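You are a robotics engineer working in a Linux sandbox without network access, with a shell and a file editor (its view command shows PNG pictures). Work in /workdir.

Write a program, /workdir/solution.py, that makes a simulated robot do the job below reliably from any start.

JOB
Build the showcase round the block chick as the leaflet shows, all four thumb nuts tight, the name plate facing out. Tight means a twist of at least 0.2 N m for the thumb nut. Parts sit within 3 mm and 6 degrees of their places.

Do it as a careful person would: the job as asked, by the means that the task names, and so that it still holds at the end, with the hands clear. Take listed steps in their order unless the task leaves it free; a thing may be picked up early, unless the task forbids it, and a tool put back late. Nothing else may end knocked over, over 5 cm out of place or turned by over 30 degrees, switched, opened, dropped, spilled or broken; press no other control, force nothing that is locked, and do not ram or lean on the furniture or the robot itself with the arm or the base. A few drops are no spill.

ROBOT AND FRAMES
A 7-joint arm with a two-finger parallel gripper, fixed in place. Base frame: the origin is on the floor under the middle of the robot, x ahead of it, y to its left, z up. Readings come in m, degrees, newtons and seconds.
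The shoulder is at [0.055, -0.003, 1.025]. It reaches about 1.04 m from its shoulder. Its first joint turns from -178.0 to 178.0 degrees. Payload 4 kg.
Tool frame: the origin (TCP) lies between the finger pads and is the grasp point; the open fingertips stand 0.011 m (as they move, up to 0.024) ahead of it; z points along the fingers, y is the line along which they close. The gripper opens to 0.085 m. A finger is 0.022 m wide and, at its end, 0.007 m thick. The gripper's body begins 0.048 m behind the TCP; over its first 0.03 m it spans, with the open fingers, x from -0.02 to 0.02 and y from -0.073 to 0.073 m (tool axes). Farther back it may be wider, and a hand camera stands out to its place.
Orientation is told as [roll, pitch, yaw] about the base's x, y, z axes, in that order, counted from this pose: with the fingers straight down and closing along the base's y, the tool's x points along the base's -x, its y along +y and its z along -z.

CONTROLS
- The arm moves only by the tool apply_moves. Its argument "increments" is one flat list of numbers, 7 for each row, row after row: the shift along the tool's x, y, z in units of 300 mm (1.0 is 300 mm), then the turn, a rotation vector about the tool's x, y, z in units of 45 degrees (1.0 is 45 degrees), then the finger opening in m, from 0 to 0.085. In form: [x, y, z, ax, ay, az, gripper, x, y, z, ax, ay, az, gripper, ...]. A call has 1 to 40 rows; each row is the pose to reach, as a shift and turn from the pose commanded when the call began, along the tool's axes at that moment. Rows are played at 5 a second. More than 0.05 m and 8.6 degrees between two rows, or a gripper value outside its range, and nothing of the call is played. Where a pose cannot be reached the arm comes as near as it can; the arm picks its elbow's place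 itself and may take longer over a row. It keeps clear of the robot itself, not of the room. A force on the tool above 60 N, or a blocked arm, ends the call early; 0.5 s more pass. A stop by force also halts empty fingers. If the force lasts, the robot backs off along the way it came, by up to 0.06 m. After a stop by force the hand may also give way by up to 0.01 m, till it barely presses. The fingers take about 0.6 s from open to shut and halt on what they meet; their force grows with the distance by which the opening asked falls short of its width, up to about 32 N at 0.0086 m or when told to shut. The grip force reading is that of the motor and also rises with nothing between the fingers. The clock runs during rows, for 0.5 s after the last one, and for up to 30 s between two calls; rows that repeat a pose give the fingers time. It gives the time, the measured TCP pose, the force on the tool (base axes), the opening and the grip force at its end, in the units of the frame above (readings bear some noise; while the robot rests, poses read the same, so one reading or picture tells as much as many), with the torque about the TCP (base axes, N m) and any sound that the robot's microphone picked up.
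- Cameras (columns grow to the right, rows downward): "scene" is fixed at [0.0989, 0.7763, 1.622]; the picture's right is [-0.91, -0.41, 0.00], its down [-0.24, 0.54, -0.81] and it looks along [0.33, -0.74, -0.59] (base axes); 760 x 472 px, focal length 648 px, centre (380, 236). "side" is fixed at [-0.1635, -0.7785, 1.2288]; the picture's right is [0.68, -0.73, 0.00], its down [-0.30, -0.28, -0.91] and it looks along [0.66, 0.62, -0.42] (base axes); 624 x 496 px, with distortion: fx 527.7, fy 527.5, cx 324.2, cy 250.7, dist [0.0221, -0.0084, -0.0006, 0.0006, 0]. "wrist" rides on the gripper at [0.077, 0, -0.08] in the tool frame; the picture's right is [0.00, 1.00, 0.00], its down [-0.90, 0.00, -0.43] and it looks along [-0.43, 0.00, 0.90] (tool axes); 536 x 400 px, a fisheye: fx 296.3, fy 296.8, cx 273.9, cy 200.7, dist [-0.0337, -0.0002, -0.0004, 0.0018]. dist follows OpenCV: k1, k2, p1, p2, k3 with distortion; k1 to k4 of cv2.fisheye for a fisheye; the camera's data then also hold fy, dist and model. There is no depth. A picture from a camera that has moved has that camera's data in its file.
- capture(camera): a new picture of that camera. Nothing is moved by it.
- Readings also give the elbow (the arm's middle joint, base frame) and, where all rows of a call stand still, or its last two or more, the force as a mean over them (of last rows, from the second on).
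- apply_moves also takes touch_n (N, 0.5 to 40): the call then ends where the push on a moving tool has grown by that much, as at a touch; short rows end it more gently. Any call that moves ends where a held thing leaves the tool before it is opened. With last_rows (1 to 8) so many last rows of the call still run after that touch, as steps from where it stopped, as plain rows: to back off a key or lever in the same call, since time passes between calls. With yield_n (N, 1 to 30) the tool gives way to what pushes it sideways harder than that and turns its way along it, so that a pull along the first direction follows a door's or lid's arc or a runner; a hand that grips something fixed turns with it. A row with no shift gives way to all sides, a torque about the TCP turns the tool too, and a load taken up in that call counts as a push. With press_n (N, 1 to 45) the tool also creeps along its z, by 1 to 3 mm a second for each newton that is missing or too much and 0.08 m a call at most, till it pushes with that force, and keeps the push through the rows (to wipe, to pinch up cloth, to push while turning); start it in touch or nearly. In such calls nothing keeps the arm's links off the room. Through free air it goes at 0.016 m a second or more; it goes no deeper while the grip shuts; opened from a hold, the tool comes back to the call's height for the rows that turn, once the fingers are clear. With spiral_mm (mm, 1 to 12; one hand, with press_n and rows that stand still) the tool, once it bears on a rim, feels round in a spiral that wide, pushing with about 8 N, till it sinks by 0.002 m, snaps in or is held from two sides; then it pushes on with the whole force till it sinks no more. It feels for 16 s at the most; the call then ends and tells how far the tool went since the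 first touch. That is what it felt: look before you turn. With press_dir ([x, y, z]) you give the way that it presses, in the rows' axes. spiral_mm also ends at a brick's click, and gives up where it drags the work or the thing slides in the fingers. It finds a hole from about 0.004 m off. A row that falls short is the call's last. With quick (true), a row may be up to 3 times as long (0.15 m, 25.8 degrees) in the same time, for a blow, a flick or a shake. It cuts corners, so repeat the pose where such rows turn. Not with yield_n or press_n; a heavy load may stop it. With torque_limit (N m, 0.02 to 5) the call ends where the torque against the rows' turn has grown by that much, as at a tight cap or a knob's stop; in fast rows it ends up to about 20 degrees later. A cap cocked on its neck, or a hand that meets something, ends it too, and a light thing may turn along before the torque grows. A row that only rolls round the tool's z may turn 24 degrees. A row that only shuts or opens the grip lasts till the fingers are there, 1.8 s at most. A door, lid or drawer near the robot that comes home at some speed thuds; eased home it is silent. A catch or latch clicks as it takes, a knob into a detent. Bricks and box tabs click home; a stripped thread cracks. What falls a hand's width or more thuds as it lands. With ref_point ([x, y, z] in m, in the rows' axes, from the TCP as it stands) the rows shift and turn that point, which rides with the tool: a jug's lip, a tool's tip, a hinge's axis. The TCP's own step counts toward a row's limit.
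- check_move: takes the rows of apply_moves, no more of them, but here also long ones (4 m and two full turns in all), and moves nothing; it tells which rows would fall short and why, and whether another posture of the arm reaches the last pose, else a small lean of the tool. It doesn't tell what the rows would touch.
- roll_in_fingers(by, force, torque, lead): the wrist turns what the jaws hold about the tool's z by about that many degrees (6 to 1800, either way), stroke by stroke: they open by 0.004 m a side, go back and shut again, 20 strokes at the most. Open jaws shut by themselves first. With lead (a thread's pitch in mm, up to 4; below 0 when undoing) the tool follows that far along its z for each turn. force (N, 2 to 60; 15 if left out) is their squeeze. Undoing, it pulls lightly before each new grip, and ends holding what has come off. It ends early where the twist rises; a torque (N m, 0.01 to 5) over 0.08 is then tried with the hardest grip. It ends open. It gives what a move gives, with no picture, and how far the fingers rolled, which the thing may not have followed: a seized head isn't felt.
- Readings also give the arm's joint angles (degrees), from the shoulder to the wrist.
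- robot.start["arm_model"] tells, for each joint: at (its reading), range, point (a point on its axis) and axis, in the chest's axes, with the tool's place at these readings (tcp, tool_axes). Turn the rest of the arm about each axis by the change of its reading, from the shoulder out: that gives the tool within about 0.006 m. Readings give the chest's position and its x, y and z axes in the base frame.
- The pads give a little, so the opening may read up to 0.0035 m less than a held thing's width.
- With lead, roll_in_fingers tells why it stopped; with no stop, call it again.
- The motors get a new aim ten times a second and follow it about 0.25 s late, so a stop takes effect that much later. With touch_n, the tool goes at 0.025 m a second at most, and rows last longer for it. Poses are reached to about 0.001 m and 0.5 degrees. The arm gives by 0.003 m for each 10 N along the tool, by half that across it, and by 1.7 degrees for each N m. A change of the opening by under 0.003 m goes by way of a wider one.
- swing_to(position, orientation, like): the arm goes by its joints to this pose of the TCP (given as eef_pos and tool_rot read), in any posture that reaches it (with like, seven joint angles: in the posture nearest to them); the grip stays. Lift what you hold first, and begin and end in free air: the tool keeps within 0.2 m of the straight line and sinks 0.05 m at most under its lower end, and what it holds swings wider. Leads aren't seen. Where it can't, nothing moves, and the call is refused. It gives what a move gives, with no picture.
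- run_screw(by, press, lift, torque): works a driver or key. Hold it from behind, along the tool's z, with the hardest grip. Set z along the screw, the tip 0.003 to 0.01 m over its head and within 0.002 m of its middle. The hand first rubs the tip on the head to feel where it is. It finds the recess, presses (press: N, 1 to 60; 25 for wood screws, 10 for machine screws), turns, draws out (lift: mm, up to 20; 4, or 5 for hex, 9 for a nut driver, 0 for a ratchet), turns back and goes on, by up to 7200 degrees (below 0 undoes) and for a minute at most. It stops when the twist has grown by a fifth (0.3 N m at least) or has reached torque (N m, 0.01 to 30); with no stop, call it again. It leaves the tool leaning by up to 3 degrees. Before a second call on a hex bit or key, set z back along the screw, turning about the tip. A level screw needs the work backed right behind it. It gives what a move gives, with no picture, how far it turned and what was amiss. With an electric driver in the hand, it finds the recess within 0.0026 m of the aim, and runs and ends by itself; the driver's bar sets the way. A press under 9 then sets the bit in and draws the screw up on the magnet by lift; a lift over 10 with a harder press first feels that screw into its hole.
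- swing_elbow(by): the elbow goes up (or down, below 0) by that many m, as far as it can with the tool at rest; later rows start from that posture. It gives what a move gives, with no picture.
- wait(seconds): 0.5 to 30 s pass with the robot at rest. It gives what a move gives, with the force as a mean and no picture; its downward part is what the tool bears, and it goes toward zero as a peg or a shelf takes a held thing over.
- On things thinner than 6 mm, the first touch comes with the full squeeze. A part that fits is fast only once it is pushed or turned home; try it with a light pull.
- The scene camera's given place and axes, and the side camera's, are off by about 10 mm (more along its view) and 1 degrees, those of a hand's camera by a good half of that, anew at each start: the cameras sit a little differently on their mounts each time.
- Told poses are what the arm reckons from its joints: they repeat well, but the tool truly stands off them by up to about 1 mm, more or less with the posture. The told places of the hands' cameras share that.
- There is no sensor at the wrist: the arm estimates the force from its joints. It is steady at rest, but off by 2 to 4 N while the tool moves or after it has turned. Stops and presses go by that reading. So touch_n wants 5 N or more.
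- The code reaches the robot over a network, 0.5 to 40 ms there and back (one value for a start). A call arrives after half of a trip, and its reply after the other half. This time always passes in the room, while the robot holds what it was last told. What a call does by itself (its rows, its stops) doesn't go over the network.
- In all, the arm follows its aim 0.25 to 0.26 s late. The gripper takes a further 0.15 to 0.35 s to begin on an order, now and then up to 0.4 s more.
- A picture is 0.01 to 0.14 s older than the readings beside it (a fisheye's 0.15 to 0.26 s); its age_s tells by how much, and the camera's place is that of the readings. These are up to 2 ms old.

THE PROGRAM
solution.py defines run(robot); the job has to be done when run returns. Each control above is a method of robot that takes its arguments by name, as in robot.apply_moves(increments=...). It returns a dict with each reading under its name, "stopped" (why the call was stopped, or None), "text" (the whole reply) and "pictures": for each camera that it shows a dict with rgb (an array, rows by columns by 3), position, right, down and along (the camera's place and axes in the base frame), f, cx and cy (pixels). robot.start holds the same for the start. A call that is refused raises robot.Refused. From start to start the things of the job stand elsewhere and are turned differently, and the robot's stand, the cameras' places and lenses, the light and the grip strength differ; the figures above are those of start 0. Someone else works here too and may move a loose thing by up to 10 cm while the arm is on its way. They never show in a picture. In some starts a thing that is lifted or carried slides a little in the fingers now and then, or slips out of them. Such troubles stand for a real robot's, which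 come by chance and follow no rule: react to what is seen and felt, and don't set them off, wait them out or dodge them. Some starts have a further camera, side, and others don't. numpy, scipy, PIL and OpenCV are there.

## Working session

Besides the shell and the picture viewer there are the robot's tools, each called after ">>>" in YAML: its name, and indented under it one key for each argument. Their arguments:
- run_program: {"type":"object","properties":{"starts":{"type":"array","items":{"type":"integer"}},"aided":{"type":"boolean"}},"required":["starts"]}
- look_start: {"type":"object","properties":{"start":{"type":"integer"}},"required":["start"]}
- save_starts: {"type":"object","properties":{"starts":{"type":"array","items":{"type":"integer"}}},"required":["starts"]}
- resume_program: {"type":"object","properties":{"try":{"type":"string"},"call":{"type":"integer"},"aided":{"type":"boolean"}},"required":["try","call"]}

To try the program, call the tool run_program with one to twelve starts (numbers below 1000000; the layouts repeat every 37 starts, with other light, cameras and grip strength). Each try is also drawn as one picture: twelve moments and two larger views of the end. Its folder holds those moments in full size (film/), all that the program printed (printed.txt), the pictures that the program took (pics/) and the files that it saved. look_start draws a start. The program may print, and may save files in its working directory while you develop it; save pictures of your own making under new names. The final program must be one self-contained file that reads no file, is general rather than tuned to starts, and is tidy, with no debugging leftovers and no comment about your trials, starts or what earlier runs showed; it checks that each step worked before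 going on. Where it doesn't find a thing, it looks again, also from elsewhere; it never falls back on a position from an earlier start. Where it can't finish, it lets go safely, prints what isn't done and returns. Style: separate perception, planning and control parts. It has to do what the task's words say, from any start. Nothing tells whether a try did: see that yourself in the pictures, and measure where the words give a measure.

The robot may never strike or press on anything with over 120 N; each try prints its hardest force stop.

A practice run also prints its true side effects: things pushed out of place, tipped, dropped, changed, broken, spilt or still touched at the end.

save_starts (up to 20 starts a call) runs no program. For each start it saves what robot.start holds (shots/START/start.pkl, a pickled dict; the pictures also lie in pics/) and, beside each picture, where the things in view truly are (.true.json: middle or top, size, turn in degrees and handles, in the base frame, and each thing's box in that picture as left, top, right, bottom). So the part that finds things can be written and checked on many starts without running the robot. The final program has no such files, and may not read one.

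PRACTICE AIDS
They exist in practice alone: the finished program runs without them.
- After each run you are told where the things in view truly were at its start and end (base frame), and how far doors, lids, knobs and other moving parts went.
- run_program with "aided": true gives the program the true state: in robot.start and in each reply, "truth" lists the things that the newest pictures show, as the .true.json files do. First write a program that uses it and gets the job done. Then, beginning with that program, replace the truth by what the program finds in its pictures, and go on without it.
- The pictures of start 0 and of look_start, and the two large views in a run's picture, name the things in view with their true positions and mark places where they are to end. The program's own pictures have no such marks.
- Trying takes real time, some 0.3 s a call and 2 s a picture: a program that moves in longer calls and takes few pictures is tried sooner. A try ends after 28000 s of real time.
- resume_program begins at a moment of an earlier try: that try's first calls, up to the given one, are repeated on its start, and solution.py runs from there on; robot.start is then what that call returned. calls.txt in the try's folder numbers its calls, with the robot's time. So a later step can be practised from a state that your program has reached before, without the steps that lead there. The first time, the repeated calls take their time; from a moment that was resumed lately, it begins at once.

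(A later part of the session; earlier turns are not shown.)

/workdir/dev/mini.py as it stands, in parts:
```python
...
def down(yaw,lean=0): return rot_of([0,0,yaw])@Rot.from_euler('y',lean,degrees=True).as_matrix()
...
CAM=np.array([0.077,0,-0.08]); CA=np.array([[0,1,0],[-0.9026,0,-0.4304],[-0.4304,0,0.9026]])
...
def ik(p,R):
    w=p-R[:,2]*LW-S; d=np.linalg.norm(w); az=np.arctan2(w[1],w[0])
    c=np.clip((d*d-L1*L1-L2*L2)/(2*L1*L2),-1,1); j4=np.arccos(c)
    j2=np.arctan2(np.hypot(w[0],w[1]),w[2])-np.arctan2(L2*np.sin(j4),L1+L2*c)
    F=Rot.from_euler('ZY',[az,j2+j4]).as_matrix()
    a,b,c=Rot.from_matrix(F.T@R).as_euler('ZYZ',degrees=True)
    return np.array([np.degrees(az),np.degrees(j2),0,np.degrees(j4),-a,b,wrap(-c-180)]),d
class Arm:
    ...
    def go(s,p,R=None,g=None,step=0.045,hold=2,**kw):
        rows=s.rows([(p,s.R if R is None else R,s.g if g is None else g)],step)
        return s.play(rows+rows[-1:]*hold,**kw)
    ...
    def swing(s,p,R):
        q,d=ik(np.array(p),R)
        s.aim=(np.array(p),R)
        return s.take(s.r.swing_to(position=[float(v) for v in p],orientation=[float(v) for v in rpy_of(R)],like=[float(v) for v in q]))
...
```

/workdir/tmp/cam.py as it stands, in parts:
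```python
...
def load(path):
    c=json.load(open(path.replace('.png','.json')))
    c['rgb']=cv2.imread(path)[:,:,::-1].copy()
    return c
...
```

View /workdir/tmp/m.png

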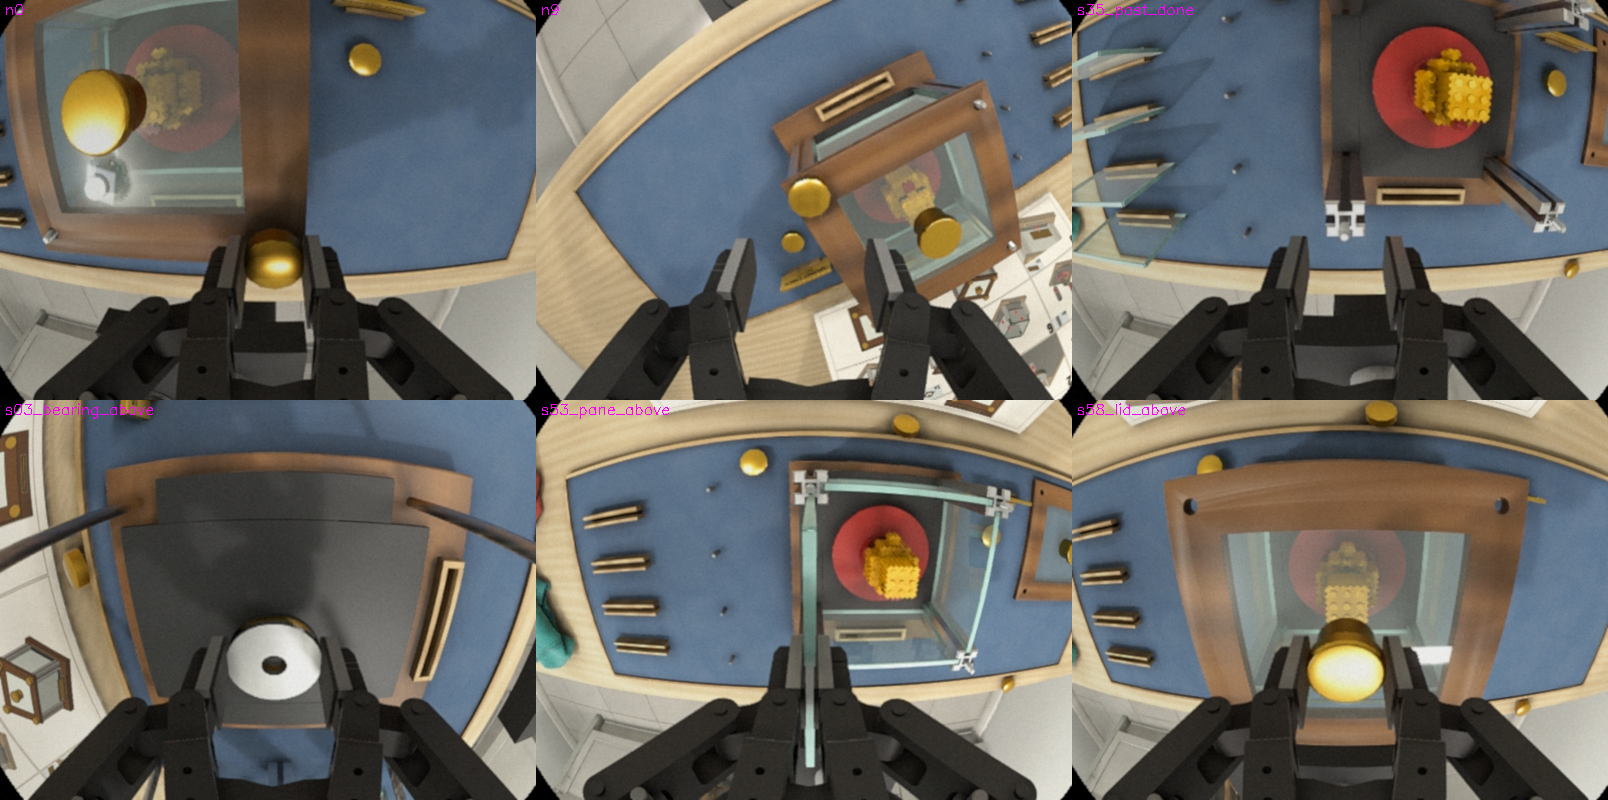

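```bash
cd /workdir; cat > tmp/trayfind.py <<'E'
def rough_tray(pic):
    g=np.arange(-1.1,1.1,0.005); X,Y=np.meshgrid(g,g); P=np.stack([X,Y,0*X+0.749],-1)
    q=(P-pic['position'])@np.array([pic['right'],pic['down'],pic['along']]).T
    uv=(q[...,:2]/np.maximum(q[...,2:],1e-3)*pic['f']+[pic['cx'],pic['cy']]).astype(np.float32)
    im=cv2.remap(cv2.GaussianBlur(np.ascontiguousarray(pic['rgb']),(0,0),1),uv[...,0],uv[...,1],cv2.INTER_LINEAR).astype(float); s=im.sum(2)+30
    m=((im[...,2]-im[...,0])/s>0.09)&((im[...,2]-im[...,1])/s>0.03)
    pts=P[m][:,:2]; best=None
    for a in np.arange(0,180,1.5):
        u=np.array([np.cos(np.radians(a)),np.sin(np.radians(a))]); v=np.array([-u[1],u[0]])
        H=np.histogram2d(pts@u,pts@v,bins=320,range=[[-1.6,1.6]]*2)[0].astype(np.float32)
        B=cv2.GaussianBlur(cv2.boxFilter(H,-1,(31,79),normalize=False),(0,0),1.5); i,j=np.unravel_index(B.argmax(),B.shape)
        if best is None or B.max()>best[0]: best=(B.max(),u*(i*0.01-1.595)+v*(j*0.01-1.595),a)
    _,c,a=best
    if np.array([-np.sin(np.radians(a)),np.cos(np.radians(a))])@c<0: a-=180
    return c,a
E
cat dev/mini.py tmp/trayfind.py > tmp/t.py; cat >> tmp/t.py <<'E'
import json,glob
for s in range(37):
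    d=pickle.load(open(f'shots/{s}/start.pkl','rb')); c,a=rough_tray(d['pictures']['scene'])
    T={(t['name'],tuple(t['centre'])):t for f in glob.glob(f'shots/{s}/pics/*.true.json') for t in json.load(open(f))['things']}.values()
    posts=[t for t in T if t['name']=='slotted post']; pc=np.mean([t['centre'] for t in posts],0)[:2]; y=np.radians(posts[0]['yaw']); u=np.array([np.cos(y),np.sin(y)]); v=np.array([-u[1],u[0]])
    print(s,int((c-pc)@u*1000),int((c-pc)@v*1000),a-posts[0]['yaw'],end=' | ')
E
python3 tmp/t.py
cat dev/mini.py tmp/trayfind.py > solution.py; cat >> solution.py <<'E'
def run(robot):
    t0=time.time(); a=Arm(robot); c,yaw=rough_tray(robot.start['pictures']['scene'])
    u=np.array([np.cos(np.radians(yaw)),np.sin(np.radians(yaw))]); v=np.array([-u[1],u[0]])
    S_=[(-0.3,0.06,-90,0,1.07),(-0.1,0.06,-90,0,1.07),(0.1,0.06,-90,0,1.07),(0.3,0.06,-90,0,1.07),
        (0.2,-0.12,-20,0,1.06),(0.0,-0.12,-20,20,1.06),(-0.2,-0.08,0,-20,1.05),(-0.3,-0.15,-20,0,1.05),(0.1,-0.05,180,0,1.06),(0.2,0.0,180,-20,1.04)]
    k=0
    for du,dv,h,lean,z in S_:
        for pull in np.arange(0,0.3,0.02):
            R=down(yaw+h,lean); xy=c+u*du+v*dv; xy=xy-pull*xy/np.linalg.norm(xy); p=np.array([*xy,z])-R@CAM; q,d=ik(p,R)
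            if d<0.72: break
        if abs(q[6])>168: R=down(yaw+h+(25 if q[6]<0 else -25),lean); p=np.array([*xy,z])-R@CAM
        try: a.swing(p,R)
        except robot.Refused as e: print('refused',k,e); continue
        a.go(p,R,hold=0); r=robot.capture(camera='wrist'); pic=r['pictures']['wrist']; pic['arm']={k_:a.last[k_] for k_ in('eef_pos','tool_rot','opening','joint angles')}
        pickle.dump({'pictures':{'wrist':pic}},open(f'v{k:02d}.pkl','wb')); k+=1
    print('T',a.last['time_s'],round(time.time()-t0),time.strftime('%H:%M:%S'))
E
```

```text
0 140 -49 0.0 | 1 136 6 -1.5 | 2 132 -1 -1.5 | 3 200 0 0.0 | 4 200 0 0.0 | 5 125 9 -1.5 | 6 185 -14 -1.5 | 7 145 -7 1.5 | 8 140 9 0.0 | 9 167 17 -1.5 | 10 189 -10 0.0 | 11 160 -20 0.0 | 12 149 -10 0.0 | 13 200 -20 0.0 | 14 179 -20 0.0 | 15 190 0 0.0 | 16 184 4 -1.5 | 17 192 17 -1.5 | 18 192 -3 -1.5 | 19 155 -7 1.5 | 20 183 -3 -1.5 | 21 169 -20 0.0 | 22 190 -30 0.0 | 23 190 0 0.0 | 24 190 9 0.0 | 25 176 15 -1.5 | 26 140 9 0.0 | 27 180 -20 0.0 | 28 144 -16 0.0 | 29 179 -19 0.0 | 30 180 0 0.0 | 31 171 -25 -3.0 | 32 170 -10 0.0 | 33 165 -40 -1.5 | 34 129 -99 -9.0 | 35 150 -7 1.5 | 36 162 -10 -1.5 | 
```

>>> run_program:
  starts: [2,8,13,14,15,29,30,35]

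```text
start 2: the program ran to its end; ended at 42 s after 30 calls; force stops 0; side effects: none; picture: runs/008_start2/film.png
truly, at the start (base frame, m): showcase base middle [0.499, -0.095, 0.816], turned 101.0 degrees; thrust bearing middle [0.405, -0.27, 0.754], turned 77.0 degrees; red turntable middle [0.387, -0.367, 0.762], turned 93.0 degrees; block chick middle [0.49, -0.25, 0.776], turned -175.0 degrees; showcase lid middle [0.535, -0.405, 0.765], turned -90.0 degrees; slotted post middle [0.37, 0.055, 0.799], turned -90.0 degrees; clear pane middle [0.385, 0.19, 0.797], turned -90.0 degrees; slotted post middle [0.44, 0.055, 0.799], turned -90.0 degrees; clear pane middle [0.445, 0.19, 0.797], turned -90.0 degrees; slotted post middle [0.51, 0.055, 0.799], turned -90.0 degrees; clear pane middle [0.505, 0.19, 0.797], turned -90.0 degrees; slotted post middle [0.58, 0.055, 0.799], turned -90.0 degrees; clear pane middle [0.565, 0.19, 0.797], turned -90.0 degrees; name plate middle [0.585, -0.265, 0.763], turned -90.0 degrees; thumb nut middle [0.387, 0.291, 0.75], turned -16.0 degrees; thumb nut middle [0.294, 0.129, 0.747], turned -14.0 degrees
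truly, at the end (base frame, m): showcase base middle [0.499, -0.095, 0.816], turned 101.0 degrees; thrust bearing middle [0.405, -0.27, 0.754], turned 77.0 degrees; red turntable middle [0.387, -0.367, 0.762], turned 93.0 degrees; block chick middle [0.49, -0.25, 0.776], turned -175.0 degrees; showcase lid middle [0.535, -0.405, 0.765], turned -90.0 degrees; slotted post middle [0.37, 0.055, 0.799], turned -90.0 degrees; clear pane middle [0.385, 0.19, 0.797], turned -90.0 degrees; slotted post middle [0.44, 0.055, 0.799], turned -90.0 degrees; clear pane middle [0.445, 0.19, 0.797], turned -90.0 degrees; slotted post middle [0.51, 0.055, 0.799], turned -90.0 degrees; clear pane middle [0.505, 0.19, 0.797], turned -90.0 degrees; slotted post middle [0.58, 0.055, 0.799], turned -90.0 degrees; clear pane middle [0.565, 0.19, 0.797], turned -90.0 degrees; name plate middle [0.585, -0.265, 0.763], turned -90.0 degrees; thumb nut middle [0.387, 0.291, 0.75], turned -16.0 degrees; thumb nut middle [0.294, 0.129, 0.747], turned -14.0 degrees
T 42.1 65 00:06:13

start 8: the program ran to its end; ended at 44 s after 30 calls; force stops 0; side effects: none; picture: runs/008_start8/film.png
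truly, at the start (base frame, m): showcase base middle [0.474, 0.382, 0.816], turned -45.0 degrees; thrust bearing middle [0.556, 0.17, 0.754], turned -59.0 degrees; red turntable middle [0.605, 0.074, 0.762], turned -45.0 degrees; block chick middle [0.347, 0.269, 0.776], turned -143.0 degrees; showcase lid middle [0.7, 0.198, 0.765], turned -45.0 degrees; slotted post middle [0.258, 0.407, 0.799], turned -45.0 degrees; clear pane middle [0.173, 0.513, 0.797], turned -45.0 degrees; slotted post middle [0.308, 0.456, 0.799], turned -45.0 degrees; clear pane middle [0.216, 0.555, 0.797], turned -45.0 degrees; slotted post middle [0.357, 0.506, 0.799], turned -45.0 degrees; clear pane middle [0.258, 0.598, 0.797], turned -45.0 degrees; slotted post middle [0.407, 0.555, 0.799], turned -45.0 degrees; clear pane middle [0.301, 0.64, 0.797], turned -45.0 degrees; name plate middle [0.636, 0.332, 0.763], turned -45.0 degrees; thumb nut middle [0.522, 0.532, 0.75], turned -24.0 degrees; thumb nut middle [0.102, 0.444, 0.747], turned 15.0 degrees
truly, at the end (base frame, m): showcase base middle [0.474, 0.382, 0.816], turned -45.0 degrees; thrust bearing middle [0.556, 0.17, 0.754], turned -59.0 degrees; red turntable middle [0.605, 0.074, 0.762], turned -45.0 degrees; block chick middle [0.347, 0.269, 0.776], turned -143.0 degrees; showcase lid middle [0.7, 0.198, 0.765], turned -45.0 degrees; slotted post middle [0.258, 0.407, 0.799], turned -45.0 degrees; clear pane middle [0.173, 0.513, 0.797], turned -45.0 degrees; slotted post middle [0.308, 0.456, 0.799], turned -45.0 degrees; clear pane middle [0.216, 0.555, 0.797], turned -45.0 degrees; slotted post middle [0.357, 0.506, 0.799], turned -45.0 degrees; clear pane middle [0.258, 0.598, 0.797], turned -45.0 degrees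; slotted post middle [0.407, 0.555, 0.799], turned -45.0 degrees; clear pane middle [0.301, 0.64, 0.797], turned -45.0 degrees; name plate middle [0.636, 0.332, 0.763], turned -45.0 degrees; thumb nut middle [0.522, 0.532, 0.75], turned -24.0 degrees; thumb nut middle [0.102, 0.444, 0.747], turned 15.0 degrees
T 43.8 86 00:05:49

start 13: the program ran to its end; ended at 44 s after 30 calls; force stops 0; side effects: none; picture: runs/008_start13/film.png
truly, at the start (base frame, m): showcase base middle [0.542, 0.376, 0.816], turned 138.0 degrees; thrust bearing middle [0.431, 0.264, 0.754], turned -123.0 degrees; red turntable middle [0.646, 0.089, 0.762], turned -9.0 degrees; block chick middle [0.686, 0.291, 0.776], turned 26.0 degrees; showcase lid middle [0.771, 0.198, 0.765], turned -45.0 degrees; slotted post middle [0.329, 0.407, 0.799], turned -45.0 degrees; clear pane middle [0.244, 0.513, 0.797], turned -45.0 degrees; slotted post middle [0.378, 0.456, 0.799], turned -45.0 degrees; clear pane middle [0.286, 0.555, 0.797], turned -45.0 degrees; slotted post middle [0.428, 0.506, 0.799], turned -45.0 degrees; clear pane middle [0.329, 0.598, 0.797], turned -45.0 degrees; slotted post middle [0.477, 0.555, 0.799], turned -45.0 degrees; clear pane middle [0.371, 0.64, 0.797], turned -45.0 degrees; name plate middle [0.707, 0.332, 0.763], turned -45.0 degrees; thumb nut middle [0.17, 0.452, 0.747], turned 18.0 degrees; thumb nut middle [0.202, 0.509, 0.756], turned 31.0 degrees
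truly, at the end (base frame, m): showcase base middle [0.542, 0.376, 0.816], turned 138.0 degrees; thrust bearing middle [0.431, 0.264, 0.754], turned -123.0 degrees; red turntable middle [0.646, 0.089, 0.762], turned -9.0 degrees; block chick middle [0.686, 0.291, 0.776], turned 26.0 degrees; showcase lid middle [0.771, 0.198, 0.765], turned -45.0 degrees; slotted post middle [0.329, 0.407, 0.799], turned -45.0 degrees; clear pane middle [0.244, 0.513, 0.797], turned -45.0 degrees; slotted post middle [0.378, 0.456, 0.799], turned -45.0 degrees; clear pane middle [0.286, 0.555, 0.797], turned -45.0 degrees; slotted post middle [0.428, 0.506, 0.799], turned -45.0 degrees; clear pane middle [0.329, 0.598, 0.797], turned -45.0 degrees; slotted post middle [0.477, 0.555, 0.799], turned -45.0 degrees; clear pane middle [0.371, 0.64, 0.797], turned -45.0 degrees; name plate middle [0.707, 0.332, 0.763], turned -45.0 degrees; thumb nut middle [0.17, 0.452, 0.747], turned 18.0 degrees; thumb nut middle [0.202, 0.509, 0.756], turned 31.0 degrees
T 43.9 68 00:06:16

start 14: the program ran to its end; ended at 42 s after 30 calls; force stops 0; side effects: none; picture: runs/008_start14/film.png
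truly, at the start (base frame, m): showcase base middle [0.511, 0.396, 0.817], turned -134.0 degrees; thrust bearing middle [0.529, 0.16, 0.754], turned -89.0 degrees; red turntable middle [0.61, 0.076, 0.762], turned 128.0 degrees; block chick middle [0.57, 0.253, 0.776], turned 136.0 degrees; showcase lid middle [0.735, 0.163, 0.765], turned -45.0 degrees; slotted post middle [0.294, 0.372, 0.799], turned -45.0 degrees; clear pane middle [0.209, 0.478, 0.797], turned -45.0 degrees; slotted post middle [0.343, 0.421, 0.799], turned -45.0 degrees; clear pane middle [0.251, 0.52, 0.797], turned -45.0 degrees; slotted post middle [0.393, 0.47, 0.799], turned -45.0 degrees; clear pane middle [0.294, 0.562, 0.797], turned -45.0 degrees; slotted post middle [0.442, 0.52, 0.799], turned -45.0 degrees; clear pane middle [0.336, 0.605, 0.797], turned -45.0 degrees; name plate middle [0.672, 0.298, 0.763], turned -45.0 degrees; thumb nut middle [0.344, 0.226, 0.75], turned -75.0 degrees; thumb nut middle [0.362, 0.334, 0.756], turned -100.0 degrees
truly, at the end (base frame, m): showcase base middle [0.511, 0.396, 0.817], turned -134.0 degrees; thrust bearing middle [0.529, 0.16, 0.754], turned -89.0 degrees; red turntable middle [0.61, 0.076, 0.762], turned 128.0 degrees; block chick middle [0.57, 0.253, 0.776], turned 136.0 degrees; showcase lid middle [0.735, 0.163, 0.765], turned -45.0 degrees; slotted post middle [0.294, 0.372, 0.799], turned -45.0 degrees; clear pane middle [0.209, 0.478, 0.797], turned -45.0 degrees; slotted post middle [0.343, 0.421, 0.799], turned -45.0 degrees; clear pane middle [0.251, 0.52, 0.797], turned -45.0 degrees; slotted post middle [0.393, 0.47, 0.799], turned -45.0 degrees; clear pane middle [0.294, 0.562, 0.797], turned -45.0 degrees;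 slotted post middle [0.442, 0.52, 0.799], turned -45.0 degrees; clear pane middle [0.336, 0.605, 0.797], turned -45.0 degrees; name plate middle [0.672, 0.298, 0.763], turned -45.0 degrees; thumb nut middle [0.344, 0.226, 0.75], turned -75.0 degrees; thumb nut middle [0.362, 0.334, 0.756], turned -100.0 degrees
T 42.0 65 00:06:19

start 15: the program ran to its end; ended at 42 s after 30 calls; force stops 0; side effects: none; picture: runs/008_start15/film.png
truly, at the start (base frame, m): showcase base middle [0.58, 0.276, 0.816], turned -45.0 degrees; thrust bearing middle [0.554, 0.088, 0.754], turned -19.0 degrees; red turntable middle [0.724, -0.054, 0.762], turned 138.0 degrees; block chick middle [0.416, 0.144, 0.771], turned -77.0 degrees; showcase lid middle [0.806, 0.092, 0.765], turned -45.0 degrees; slotted post middle [0.364, 0.301, 0.799], turned -45.0 degrees; clear pane middle [0.279, 0.407, 0.797], turned -45.0 degrees; slotted post middle [0.414, 0.35, 0.799], turned -45.0 degrees; clear pane middle [0.322, 0.449, 0.797], turned -45.0 degrees; slotted post middle [0.463, 0.4, 0.799], turned -45.0 degrees; clear pane middle [0.364, 0.491, 0.797], turned -45.0 degrees; slotted post middle [0.513, 0.449, 0.799], turned -45.0 degrees; clear pane middle [0.407, 0.534, 0.797], turned -45.0 degrees; name plate middle [0.742, 0.226, 0.763], turned -45.0 degrees; thumb nut middle [0.545, 0.422, 0.756], turned 162.0 degrees; thumb nut middle [0.365, 0.201, 0.747], turned -106.0 degrees
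truly, at the end (base frame, m): showcase base middle [0.58, 0.276, 0.816], turned -45.0 degrees; thrust bearing middle [0.554, 0.088, 0.754], turned -19.0 degrees; red turntable middle [0.724, -0.054, 0.762], turned 138.0 degrees; block chick middle [0.416, 0.144, 0.771], turned -77.0 degrees; showcase lid middle [0.806, 0.092, 0.765], turned -45.0 degrees; slotted post middle [0.364, 0.301, 0.799], turned -45.0 degrees; clear pane middle [0.279, 0.407, 0.797], turned -45.0 degrees; slotted post middle [0.414, 0.35, 0.799], turned -45.0 degrees; clear pane middle [0.322, 0.449, 0.797], turned -45.0 degrees; slotted post middle [0.463, 0.4, 0.799], turned -45.0 degrees; clear pane middle [0.364, 0.491, 0.797], turned -45.0 degrees; slotted post middle [0.513, 0.449, 0.799], turned -45.0 degrees; clear pane middle [0.407, 0.534, 0.797], turned -45.0 degrees; name plate middle [0.742, 0.226, 0.763], turned -45.0 degrees; thumb nut middle [0.545, 0.422, 0.756], turned 162.0 degrees; thumb nut middle [0.365, 0.201, 0.747], turned -106.0 degrees
T 41.5 83 00:05:47

start 29: the program ran to its end; ended at 42 s after 30 calls; force stops 0; side effects: none; picture: runs/008_start29/film.png
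truly, at the start (base frame, m): showcase base middle [0.544, 0.311, 0.816], turned -45.0 degrees; thrust bearing middle [0.566, 0.102, 0.754], turned -123.0 degrees; red turntable middle [0.675, 0.004, 0.762], turned -45.0 degrees; block chick middle [0.564, -0.005, 0.766], turned -129.0 degrees; showcase lid middle [0.771, 0.127, 0.765], turned -45.0 degrees; slotted post middle [0.329, 0.336, 0.799], turned -45.0 degrees; clear pane middle [0.244, 0.442, 0.797], turned -45.0 degrees; slotted post middle [0.378, 0.385, 0.799], turned -45.0 degrees; clear pane middle [0.286, 0.484, 0.797], turned -45.0 degrees; slotted post middle [0.428, 0.435, 0.799], turned -45.0 degrees; clear pane middle [0.329, 0.527, 0.797], turned -45.0 degrees; slotted post middle [0.477, 0.484, 0.799], turned -45.0 degrees; clear pane middle [0.371, 0.569, 0.797], turned -45.0 degrees; name plate middle [0.707, 0.262, 0.763], turned -45.0 degrees; thumb nut middle [0.637, 0.209, 0.756], turned -141.0 degrees; thumb nut middle [0.391, 0.224, 0.756], turned 154.0 degrees
truly, at the end (base frame, m): showcase base middle [0.544, 0.311, 0.816], turned -45.0 degrees; thrust bearing middle [0.566, 0.102, 0.754], turned -123.0 degrees; red turntable middle [0.675, 0.004, 0.762], turned -45.0 degrees; block chick middle [0.564, -0.005, 0.766], turned -129.0 degrees; showcase lid middle [0.771, 0.127, 0.765], turned -45.0 degrees; slotted post middle [0.329, 0.336, 0.799], turned -45.0 degrees; clear pane middle [0.244, 0.442, 0.797], turned -45.0 degrees; slotted post middle [0.378, 0.385, 0.799], turned -45.0 degrees; clear pane middle [0.286, 0.484, 0.797], turned -45.0 degrees; slotted post middle [0.428, 0.435, 0.799], turned -45.0 degrees; clear pane middle [0.329, 0.527, 0.797], turned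 -45.0 degrees; slotted post middle [0.477, 0.484, 0.799], turned -45.0 degrees; clear pane middle [0.371, 0.569, 0.797], turned -45.0 degrees; name plate middle [0.707, 0.262, 0.763], turned -45.0 degrees; thumb nut middle [0.637, 0.209, 0.756], turned -141.0 degrees; thumb nut middle [0.391, 0.224, 0.756], turned 154.0 degrees
T 41.7 86 00:05:50

start 30: the program ran to its end; ended at 44 s after 30 calls; force stops 0; side effects: none; picture: runs/008_start30/film.png
truly, at the start (base frame, m): showcase base middle [0.505, -0.165, 0.816], turned -90.0 degrees; thrust bearing middle [0.405, -0.357, 0.754], turned -72.0 degrees; red turntable middle [0.38, -0.475, 0.762], turned -90.0 degrees; block chick middle [0.365, -0.21, 0.776], turned -147.0 degrees; showcase lid middle [0.535, -0.455, 0.765], turned -90.0 degrees; slotted post middle [0.37, 0.005, 0.799], turned -90.0 degrees; clear pane middle [0.385, 0.14, 0.797], turned -90.0 degrees; slotted post middle [0.44, 0.005, 0.799], turned -90.0 degrees; clear pane middle [0.445, 0.14, 0.797], turned -90.0 degrees; slotted post middle [0.51, 0.005, 0.799], turned -90.0 degrees; clear pane middle [0.505, 0.14, 0.797], turned -90.0 degrees; slotted post middle [0.58, 0.005, 0.799], turned -90.0 degrees; clear pane middle [0.565, 0.14, 0.797], turned -90.0 degrees; name plate middle [0.585, -0.315, 0.763], turned -90.0 degrees; thumb nut middle [0.304, 0.02, 0.75], turned -75.0 degrees; thumb nut middle [0.304, -0.117, 0.75], turned -89.0 degrees
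truly, at the end (base frame, m): showcase base middle [0.505, -0.165, 0.816], turned -90.0 degrees; thrust bearing middle [0.405, -0.357, 0.754], turned -72.0 degrees; red turntable middle [0.38, -0.475, 0.762], turned -90.0 degrees; block chick middle [0.365, -0.21, 0.776], turned -147.0 degrees; showcase lid middle [0.535, -0.455, 0.765], turned -90.0 degrees; slotted post middle [0.37, 0.005, 0.799], turned -90.0 degrees; clear pane middle [0.385, 0.14, 0.797], turned -90.0 degrees; slotted post middle [0.44, 0.005, 0.799], turned -90.0 degrees; clear pane middle [0.445, 0.14, 0.797], turned -90.0 degrees; slotted post middle [0.51, 0.005, 0.799], turned -90.0 degrees; clear pane middle [0.505, 0.14, 0.797], turned -90.0 degrees; slotted post middle [0.58, 0.005, 0.799], turned -90.0 degrees; clear pane middle [0.565, 0.14, 0.797], turned -90.0 degrees; name plate middle [0.585, -0.315, 0.763], turned -90.0 degrees; thumb nut middle [0.304, 0.02, 0.75], turned -75.0 degrees; thumb nut middle [0.304, -0.117, 0.75], turned -89.0 degrees
T 43.5 69 00:06:23

start 35: the program ran to its end; ended at 43 s after 30 calls; force stops 0; side effects: none; picture: runs/008_start35/film.png
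truly, at the start (base frame, m): showcase base middle [0.43, 0.419, 0.816], turned 137.0 degrees; thrust bearing middle [0.514, 0.188, 0.754], turned 121.0 degrees; red turntable middle [0.593, 0.07, 0.762], turned -45.0 degrees; block chick middle [0.601, 0.281, 0.776], turned -80.0 degrees; showcase lid middle [0.694, 0.178, 0.765], turned 46.0 degrees; slotted post middle [0.247, 0.402, 0.799], turned -45.0 degrees; clear pane middle [0.162, 0.508, 0.797], turned -45.0 degrees; slotted post middle [0.296, 0.451, 0.799], turned -45.0 degrees; clear pane middle [0.204, 0.55, 0.797], turned -45.0 degrees; slotted post middle [0.346, 0.501, 0.799], turned -45.0 degrees; clear pane middle [0.247, 0.593, 0.797], turned -45.0 degrees; slotted post middle [0.395, 0.55, 0.799], turned -45.0 degrees; clear pane middle [0.289, 0.635, 0.797], turned -45.0 degrees; name plate middle [0.625, 0.328, 0.763], turned -45.0 degrees; thumb nut middle [0.295, 0.683, 0.756], turned -142.0 degrees; thumb nut middle [0.57, 0.38, 0.756], turned 118.0 degrees
truly, at the end (base frame, m): showcase base middle [0.43, 0.419, 0.816], turned 137.0 degrees; thrust bearing middle [0.514, 0.188, 0.754], turned 121.0 degrees; red turntable middle [0.593, 0.07, 0.762], turned -45.0 degrees; block chick middle [0.601, 0.281, 0.776], turned -80.0 degrees; showcase lid middle [0.694, 0.178, 0.765], turned 46.0 degrees; slotted post middle [0.247, 0.402, 0.799], turned -45.0 degrees; clear pane middle [0.162, 0.508, 0.797], turned -45.0 degrees; slotted post middle [0.296, 0.451, 0.799], turned -45.0 degrees; clear pane middle [0.204, 0.55, 0.797], turned -45.0 degrees; slotted post middle [0.346, 0.501, 0.799], turned -45.0 degrees; clear pane middle [0.247, 0.593, 0.797], turned -45.0 degrees; slotted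 post middle [0.395, 0.55, 0.799], turned -45.0 degrees; clear pane middle [0.289, 0.635, 0.797], turned -45.0 degrees; name plate middle [0.625, 0.328, 0.763], turned -45.0 degrees; thumb nut middle [0.295, 0.683, 0.756], turned -142.0 degrees; thumb nut middle [0.57, 0.38, 0.756], turned 118.0 degrees
T 43.0 85 00:05:48
```

```bash
cd /workdir; for d in $(ls -d runs/* | tail -8); do echo $d $(cat $d/printed.txt | cut -c1-200); done
```

```text
runs/008_start13 T 43.9 68 00:06:16
runs/008_start14 T 42.0 65 00:06:19
runs/008_start15 T 41.5 83 00:05:47
runs/008_start2 T 42.1 65 00:06:13
runs/008_start29 T 41.7 86 00:05:50
runs/008_start30 T 43.5 69 00:06:23
runs/008_start35 T 43.0 85 00:05:48
runs/008_start8 T 43.8 86 00:05:49
```

```bash
cd /workdir; ls; ls dev tmp runs
```

```text
dev
pics
runs
shots
solution.py
start0
tmp
dev:
edge.py
mini.py
vis.py

runs:
003_start0
004_start36
005_start36
006_start36
007_start36
008_start13
008_start14
008_start15
008_start2
008_start29
008_start30
008_start35
008_start8

tmp:
ba.py
cam.py
l.png
leaf.py
m.png
m0.png
m1.png
m2.png
meas.py
mos.py
mount36.npy
o.py
p.png
pr.sh
scene.png
side.png
summ.py
summ2.py
t.py
trayfind.py
wrist.png
```

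```bash
cd /workdir; cat dev/mini.py; cat dev/vis.py
```

```text
import numpy as np, cv2, pickle, time
from scipy.spatial.transform import Rotation as Rot
R0=np.diag([-1.,1,-1])
def rot_of(rpy): return Rot.from_euler('xyz',rpy,degrees=True).as_matrix()@R0
def rpy_of(R): return Rot.from_matrix(R@R0).as_euler('xyz',degrees=True)
def down(yaw,lean=0): return rot_of([0,0,yaw])@Rot.from_euler('y',lean,degrees=True).as_matrix()
def wrap(a): return (a+180)%360-180
CAM=np.array([0.077,0,-0.08]); CA=np.array([[0,1,0],[-0.9026,0,-0.4304],[-0.4304,0,0.9026]])
S=np.array([0.06,0,1.0248]);L1,L2,LW=0.4208,0.3145,0.3095
def ik(p,R):
    w=p-R[:,2]*LW-S; d=np.linalg.norm(w); az=np.arctan2(w[1],w[0])
    c=np.clip((d*d-L1*L1-L2*L2)/(2*L1*L2),-1,1); j4=np.arccos(c)
    j2=np.arctan2(np.hypot(w[0],w[1]),w[2])-np.arctan2(L2*np.sin(j4),L1+L2*c)
    F=Rot.from_euler('ZY',[az,j2+j4]).as_matrix()
    a,b,c=Rot.from_matrix(F.T@R).as_euler('ZYZ',degrees=True)
    return np.array([np.degrees(az),np.degrees(j2),0,np.degrees(j4),-a,b,wrap(-c-180)]),d
class Arm:
    def __init__(s,robot):
        s.r=robot; s.last=robot.start; s.g=0.085 if robot.start['opening']>0.08 else 0.0; s.sync()
    def sync(s):
        s.p=np.array(s.last['eef_pos'],float); s.R=rot_of(s.last['tool_rot']); s.f=np.array(s.last['contact_force'])
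    def take(s,r): s.last=r; s.sync(); return r
    def rows(s,way,step=0.045,ang=8):
        out=[];p,R=s.p,s.R
        for w in way:
            q,Q=np.array(w[0],float),w[1]; g=w[2] if len(w)>2 else s.g
            rv=Rot.from_matrix(R.T@Q).as_rotvec()
            n=max(1,int(np.ceil(max(np.linalg.norm(q-p)/step,np.degrees(np.linalg.norm(rv))/ang))))
            for i in range(1,n+1):
                out.append((p+(q-p)*i/n,R@Rot.from_rotvec(rv*i/n).as_matrix(),g))
            p,R=q,Q
        return out
    def play(s,rows,**kw):
        while rows:
            part,rows=rows[:40],rows[40:]
            inc=[]
            for q,Q,g in part:
                inc+=list(s.R.T@(q-s.p)/0.3)+list(np.degrees(Rot.from_matrix(s.R.T@Q).as_rotvec())/45)+[g]
            s.take(s.r.apply_moves(increments=[float(v) for v in inc],**kw))
            s.aim=part[-1]; s.g=part[-1][2]
            if s.last['stopped']: break
        return s.last
    def go(s,p,R=None,g=None,step=0.045,hold=2,**kw):
        rows=s.rows([(p,s.R if R is None else R,s.g if g is None else g)],step)
        return s.play(rows+rows[-1:]*hold,**kw)
    def exact(s,p,R=None,**kw):
        R=s.R if R is None else R
        s.go(p,R,**kw)
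        for _ in range(2):
            if np.linalg.norm(s.p-p)>0.0003: s.go(p,R)
    def swing(s,p,R):
        q,d=ik(np.array(p),R)
        s.aim=(np.array(p),R)
        return s.take(s.r.swing_to(position=[float(v) for v in p],orientation=[float(v) for v in rpy_of(R)],like=[float(v) for v in q]))
    def grip(s,g,n=1):
        return s.play([(s.p,s.R,g)]*n)
    def err(s):
        return np.round((s.p-s.aim[0])*1000,1), np.round(np.degrees(Rot.from_matrix(s.R@s.aim[1].T).as_rotvec()),2)
    def say(s,tag=''):
        r=s.last
        extra={k:v for k,v in r.items() if k not in('stopped','text','time_s','eef_pos','tool_rot','contact_force','wrist_torque','opening','grasp_force','joint angles','elbow','chest position','chest axes','truth','pictures',"joints allow a turn about the tool's z of")}
        print(tag,r['time_s'],r['eef_pos'],r['tool_rot'],'F',r['contact_force'],'T',r['wrist_torque'],'o',r['opening'],r['grasp_force'],r['stopped'] or '',extra or '')
    def snap(s,name,cam='wrist'):
        r=s.r.capture(camera=cam); r=dict(r); r['arm']={k:v for k,v in s.last.items() if k!='pictures'}
        pickle.dump(r,open(name+'.pkl','wb')); return r
def campose(target,yaw,tilt,dist):
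    """camera looks at target, its axis tilted from the vertical by tilt toward yaw"""
    R=down(yaw,25.5-tilt); look=R@CA[2]
    return np.array(target)-look*dist-R@CAM,R
import numpy as np, cv2, pickle, glob
from scipy.spatial.transform import Rotation as Rot
from scipy.optimize import least_squares
class View:
    mount=np.zeros(6)
    def __init__(s,pic):
        s.rgb=np.ascontiguousarray(pic['rgb']); s.pos0=np.array(pic['position'],float)
        u,_,vt=np.linalg.svd(np.array([pic['right'],pic['down'],pic['along']],float)); s.A0=u@vt
        s.f=np.array([pic['f'],pic.get('fy',pic['f'])]); s.c=np.array([pic['cx'],pic['cy']]); s.k=np.array(pic['dist'])
        s.img=s.rgb.astype(np.float32)
    def frame(s,m=None):
        m=View.mount if m is None else m
        return s.pos0+m[:3]@s.A0, Rot.from_rotvec(m[3:6]).as_matrix().T@s.A0
    def project(s,P,m=None):
        pos,A=s.frame(m); q=(P-pos)@A.T; k=s.k
        r=np.hypot(q[...,0],q[...,1])+1e-12; t=np.arctan2(r,q[...,2]); t2=t*t
        td=t*(1+t2*(k[0]+t2*(k[1]+t2*(k[2]+t2*k[3]))))
        return s.c+s.f*q[...,:2]*(td/r)[...,None]+(0 if m is None or len(m)<8 else m[6:8])
    def ray(s,uv):
        x=(np.asarray(uv,float)-s.c)/s.f; td=np.linalg.norm(x,axis=-1)+1e-12; t=td.copy(); k=s.k
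        for _ in range(8): t2=t*t; t=td/(1+t2*(k[0]+t2*(k[1]+t2*(k[2]+t2*k[3]))))
        d=np.concatenate([x*(np.sin(t)/td)[...,None],np.cos(t)[...,None]],-1)
        return d@s.frame()[1]
    def onz(s,uv,z):
        d=s.ray(uv);p=s.frame()[0]; return p+d*((z-p[2])/d[...,2])[...,None]
    def sample(s,uv,img=None):
        uv=uv.astype(np.float32); return cv2.remap(s.img if img is None else img,uv[...,0],uv[...,1],cv2.INTER_CUBIC)
    def ortho(s,c,half,res,z,yaw=0):
        g=np.arange(-half,half+1e-9,res); X,Y=np.meshgrid(g,-g); a=np.radians(yaw)
        P=np.stack([c[0]+X*np.cos(a)-Y*np.sin(a),c[1]+X*np.sin(a)+Y*np.cos(a),X*0+z],-1)
        return np.clip(s.sample(s.project(P)),0,255).astype(np.uint8)
def loadv(pat): return [View(pickle.load(open(f,'rb'))['pictures']['wrist']) for f in sorted(glob.glob(pat))]
def tri(obs):
    A=np.zeros((3,3));b=np.zeros(3)
    for c,uv in obs:
        d=c.ray(uv);M=np.eye(3)-np.outer(d,d);A+=M;b+=M@c.frame()[0]
    return np.linalg.solve(A,b)
```

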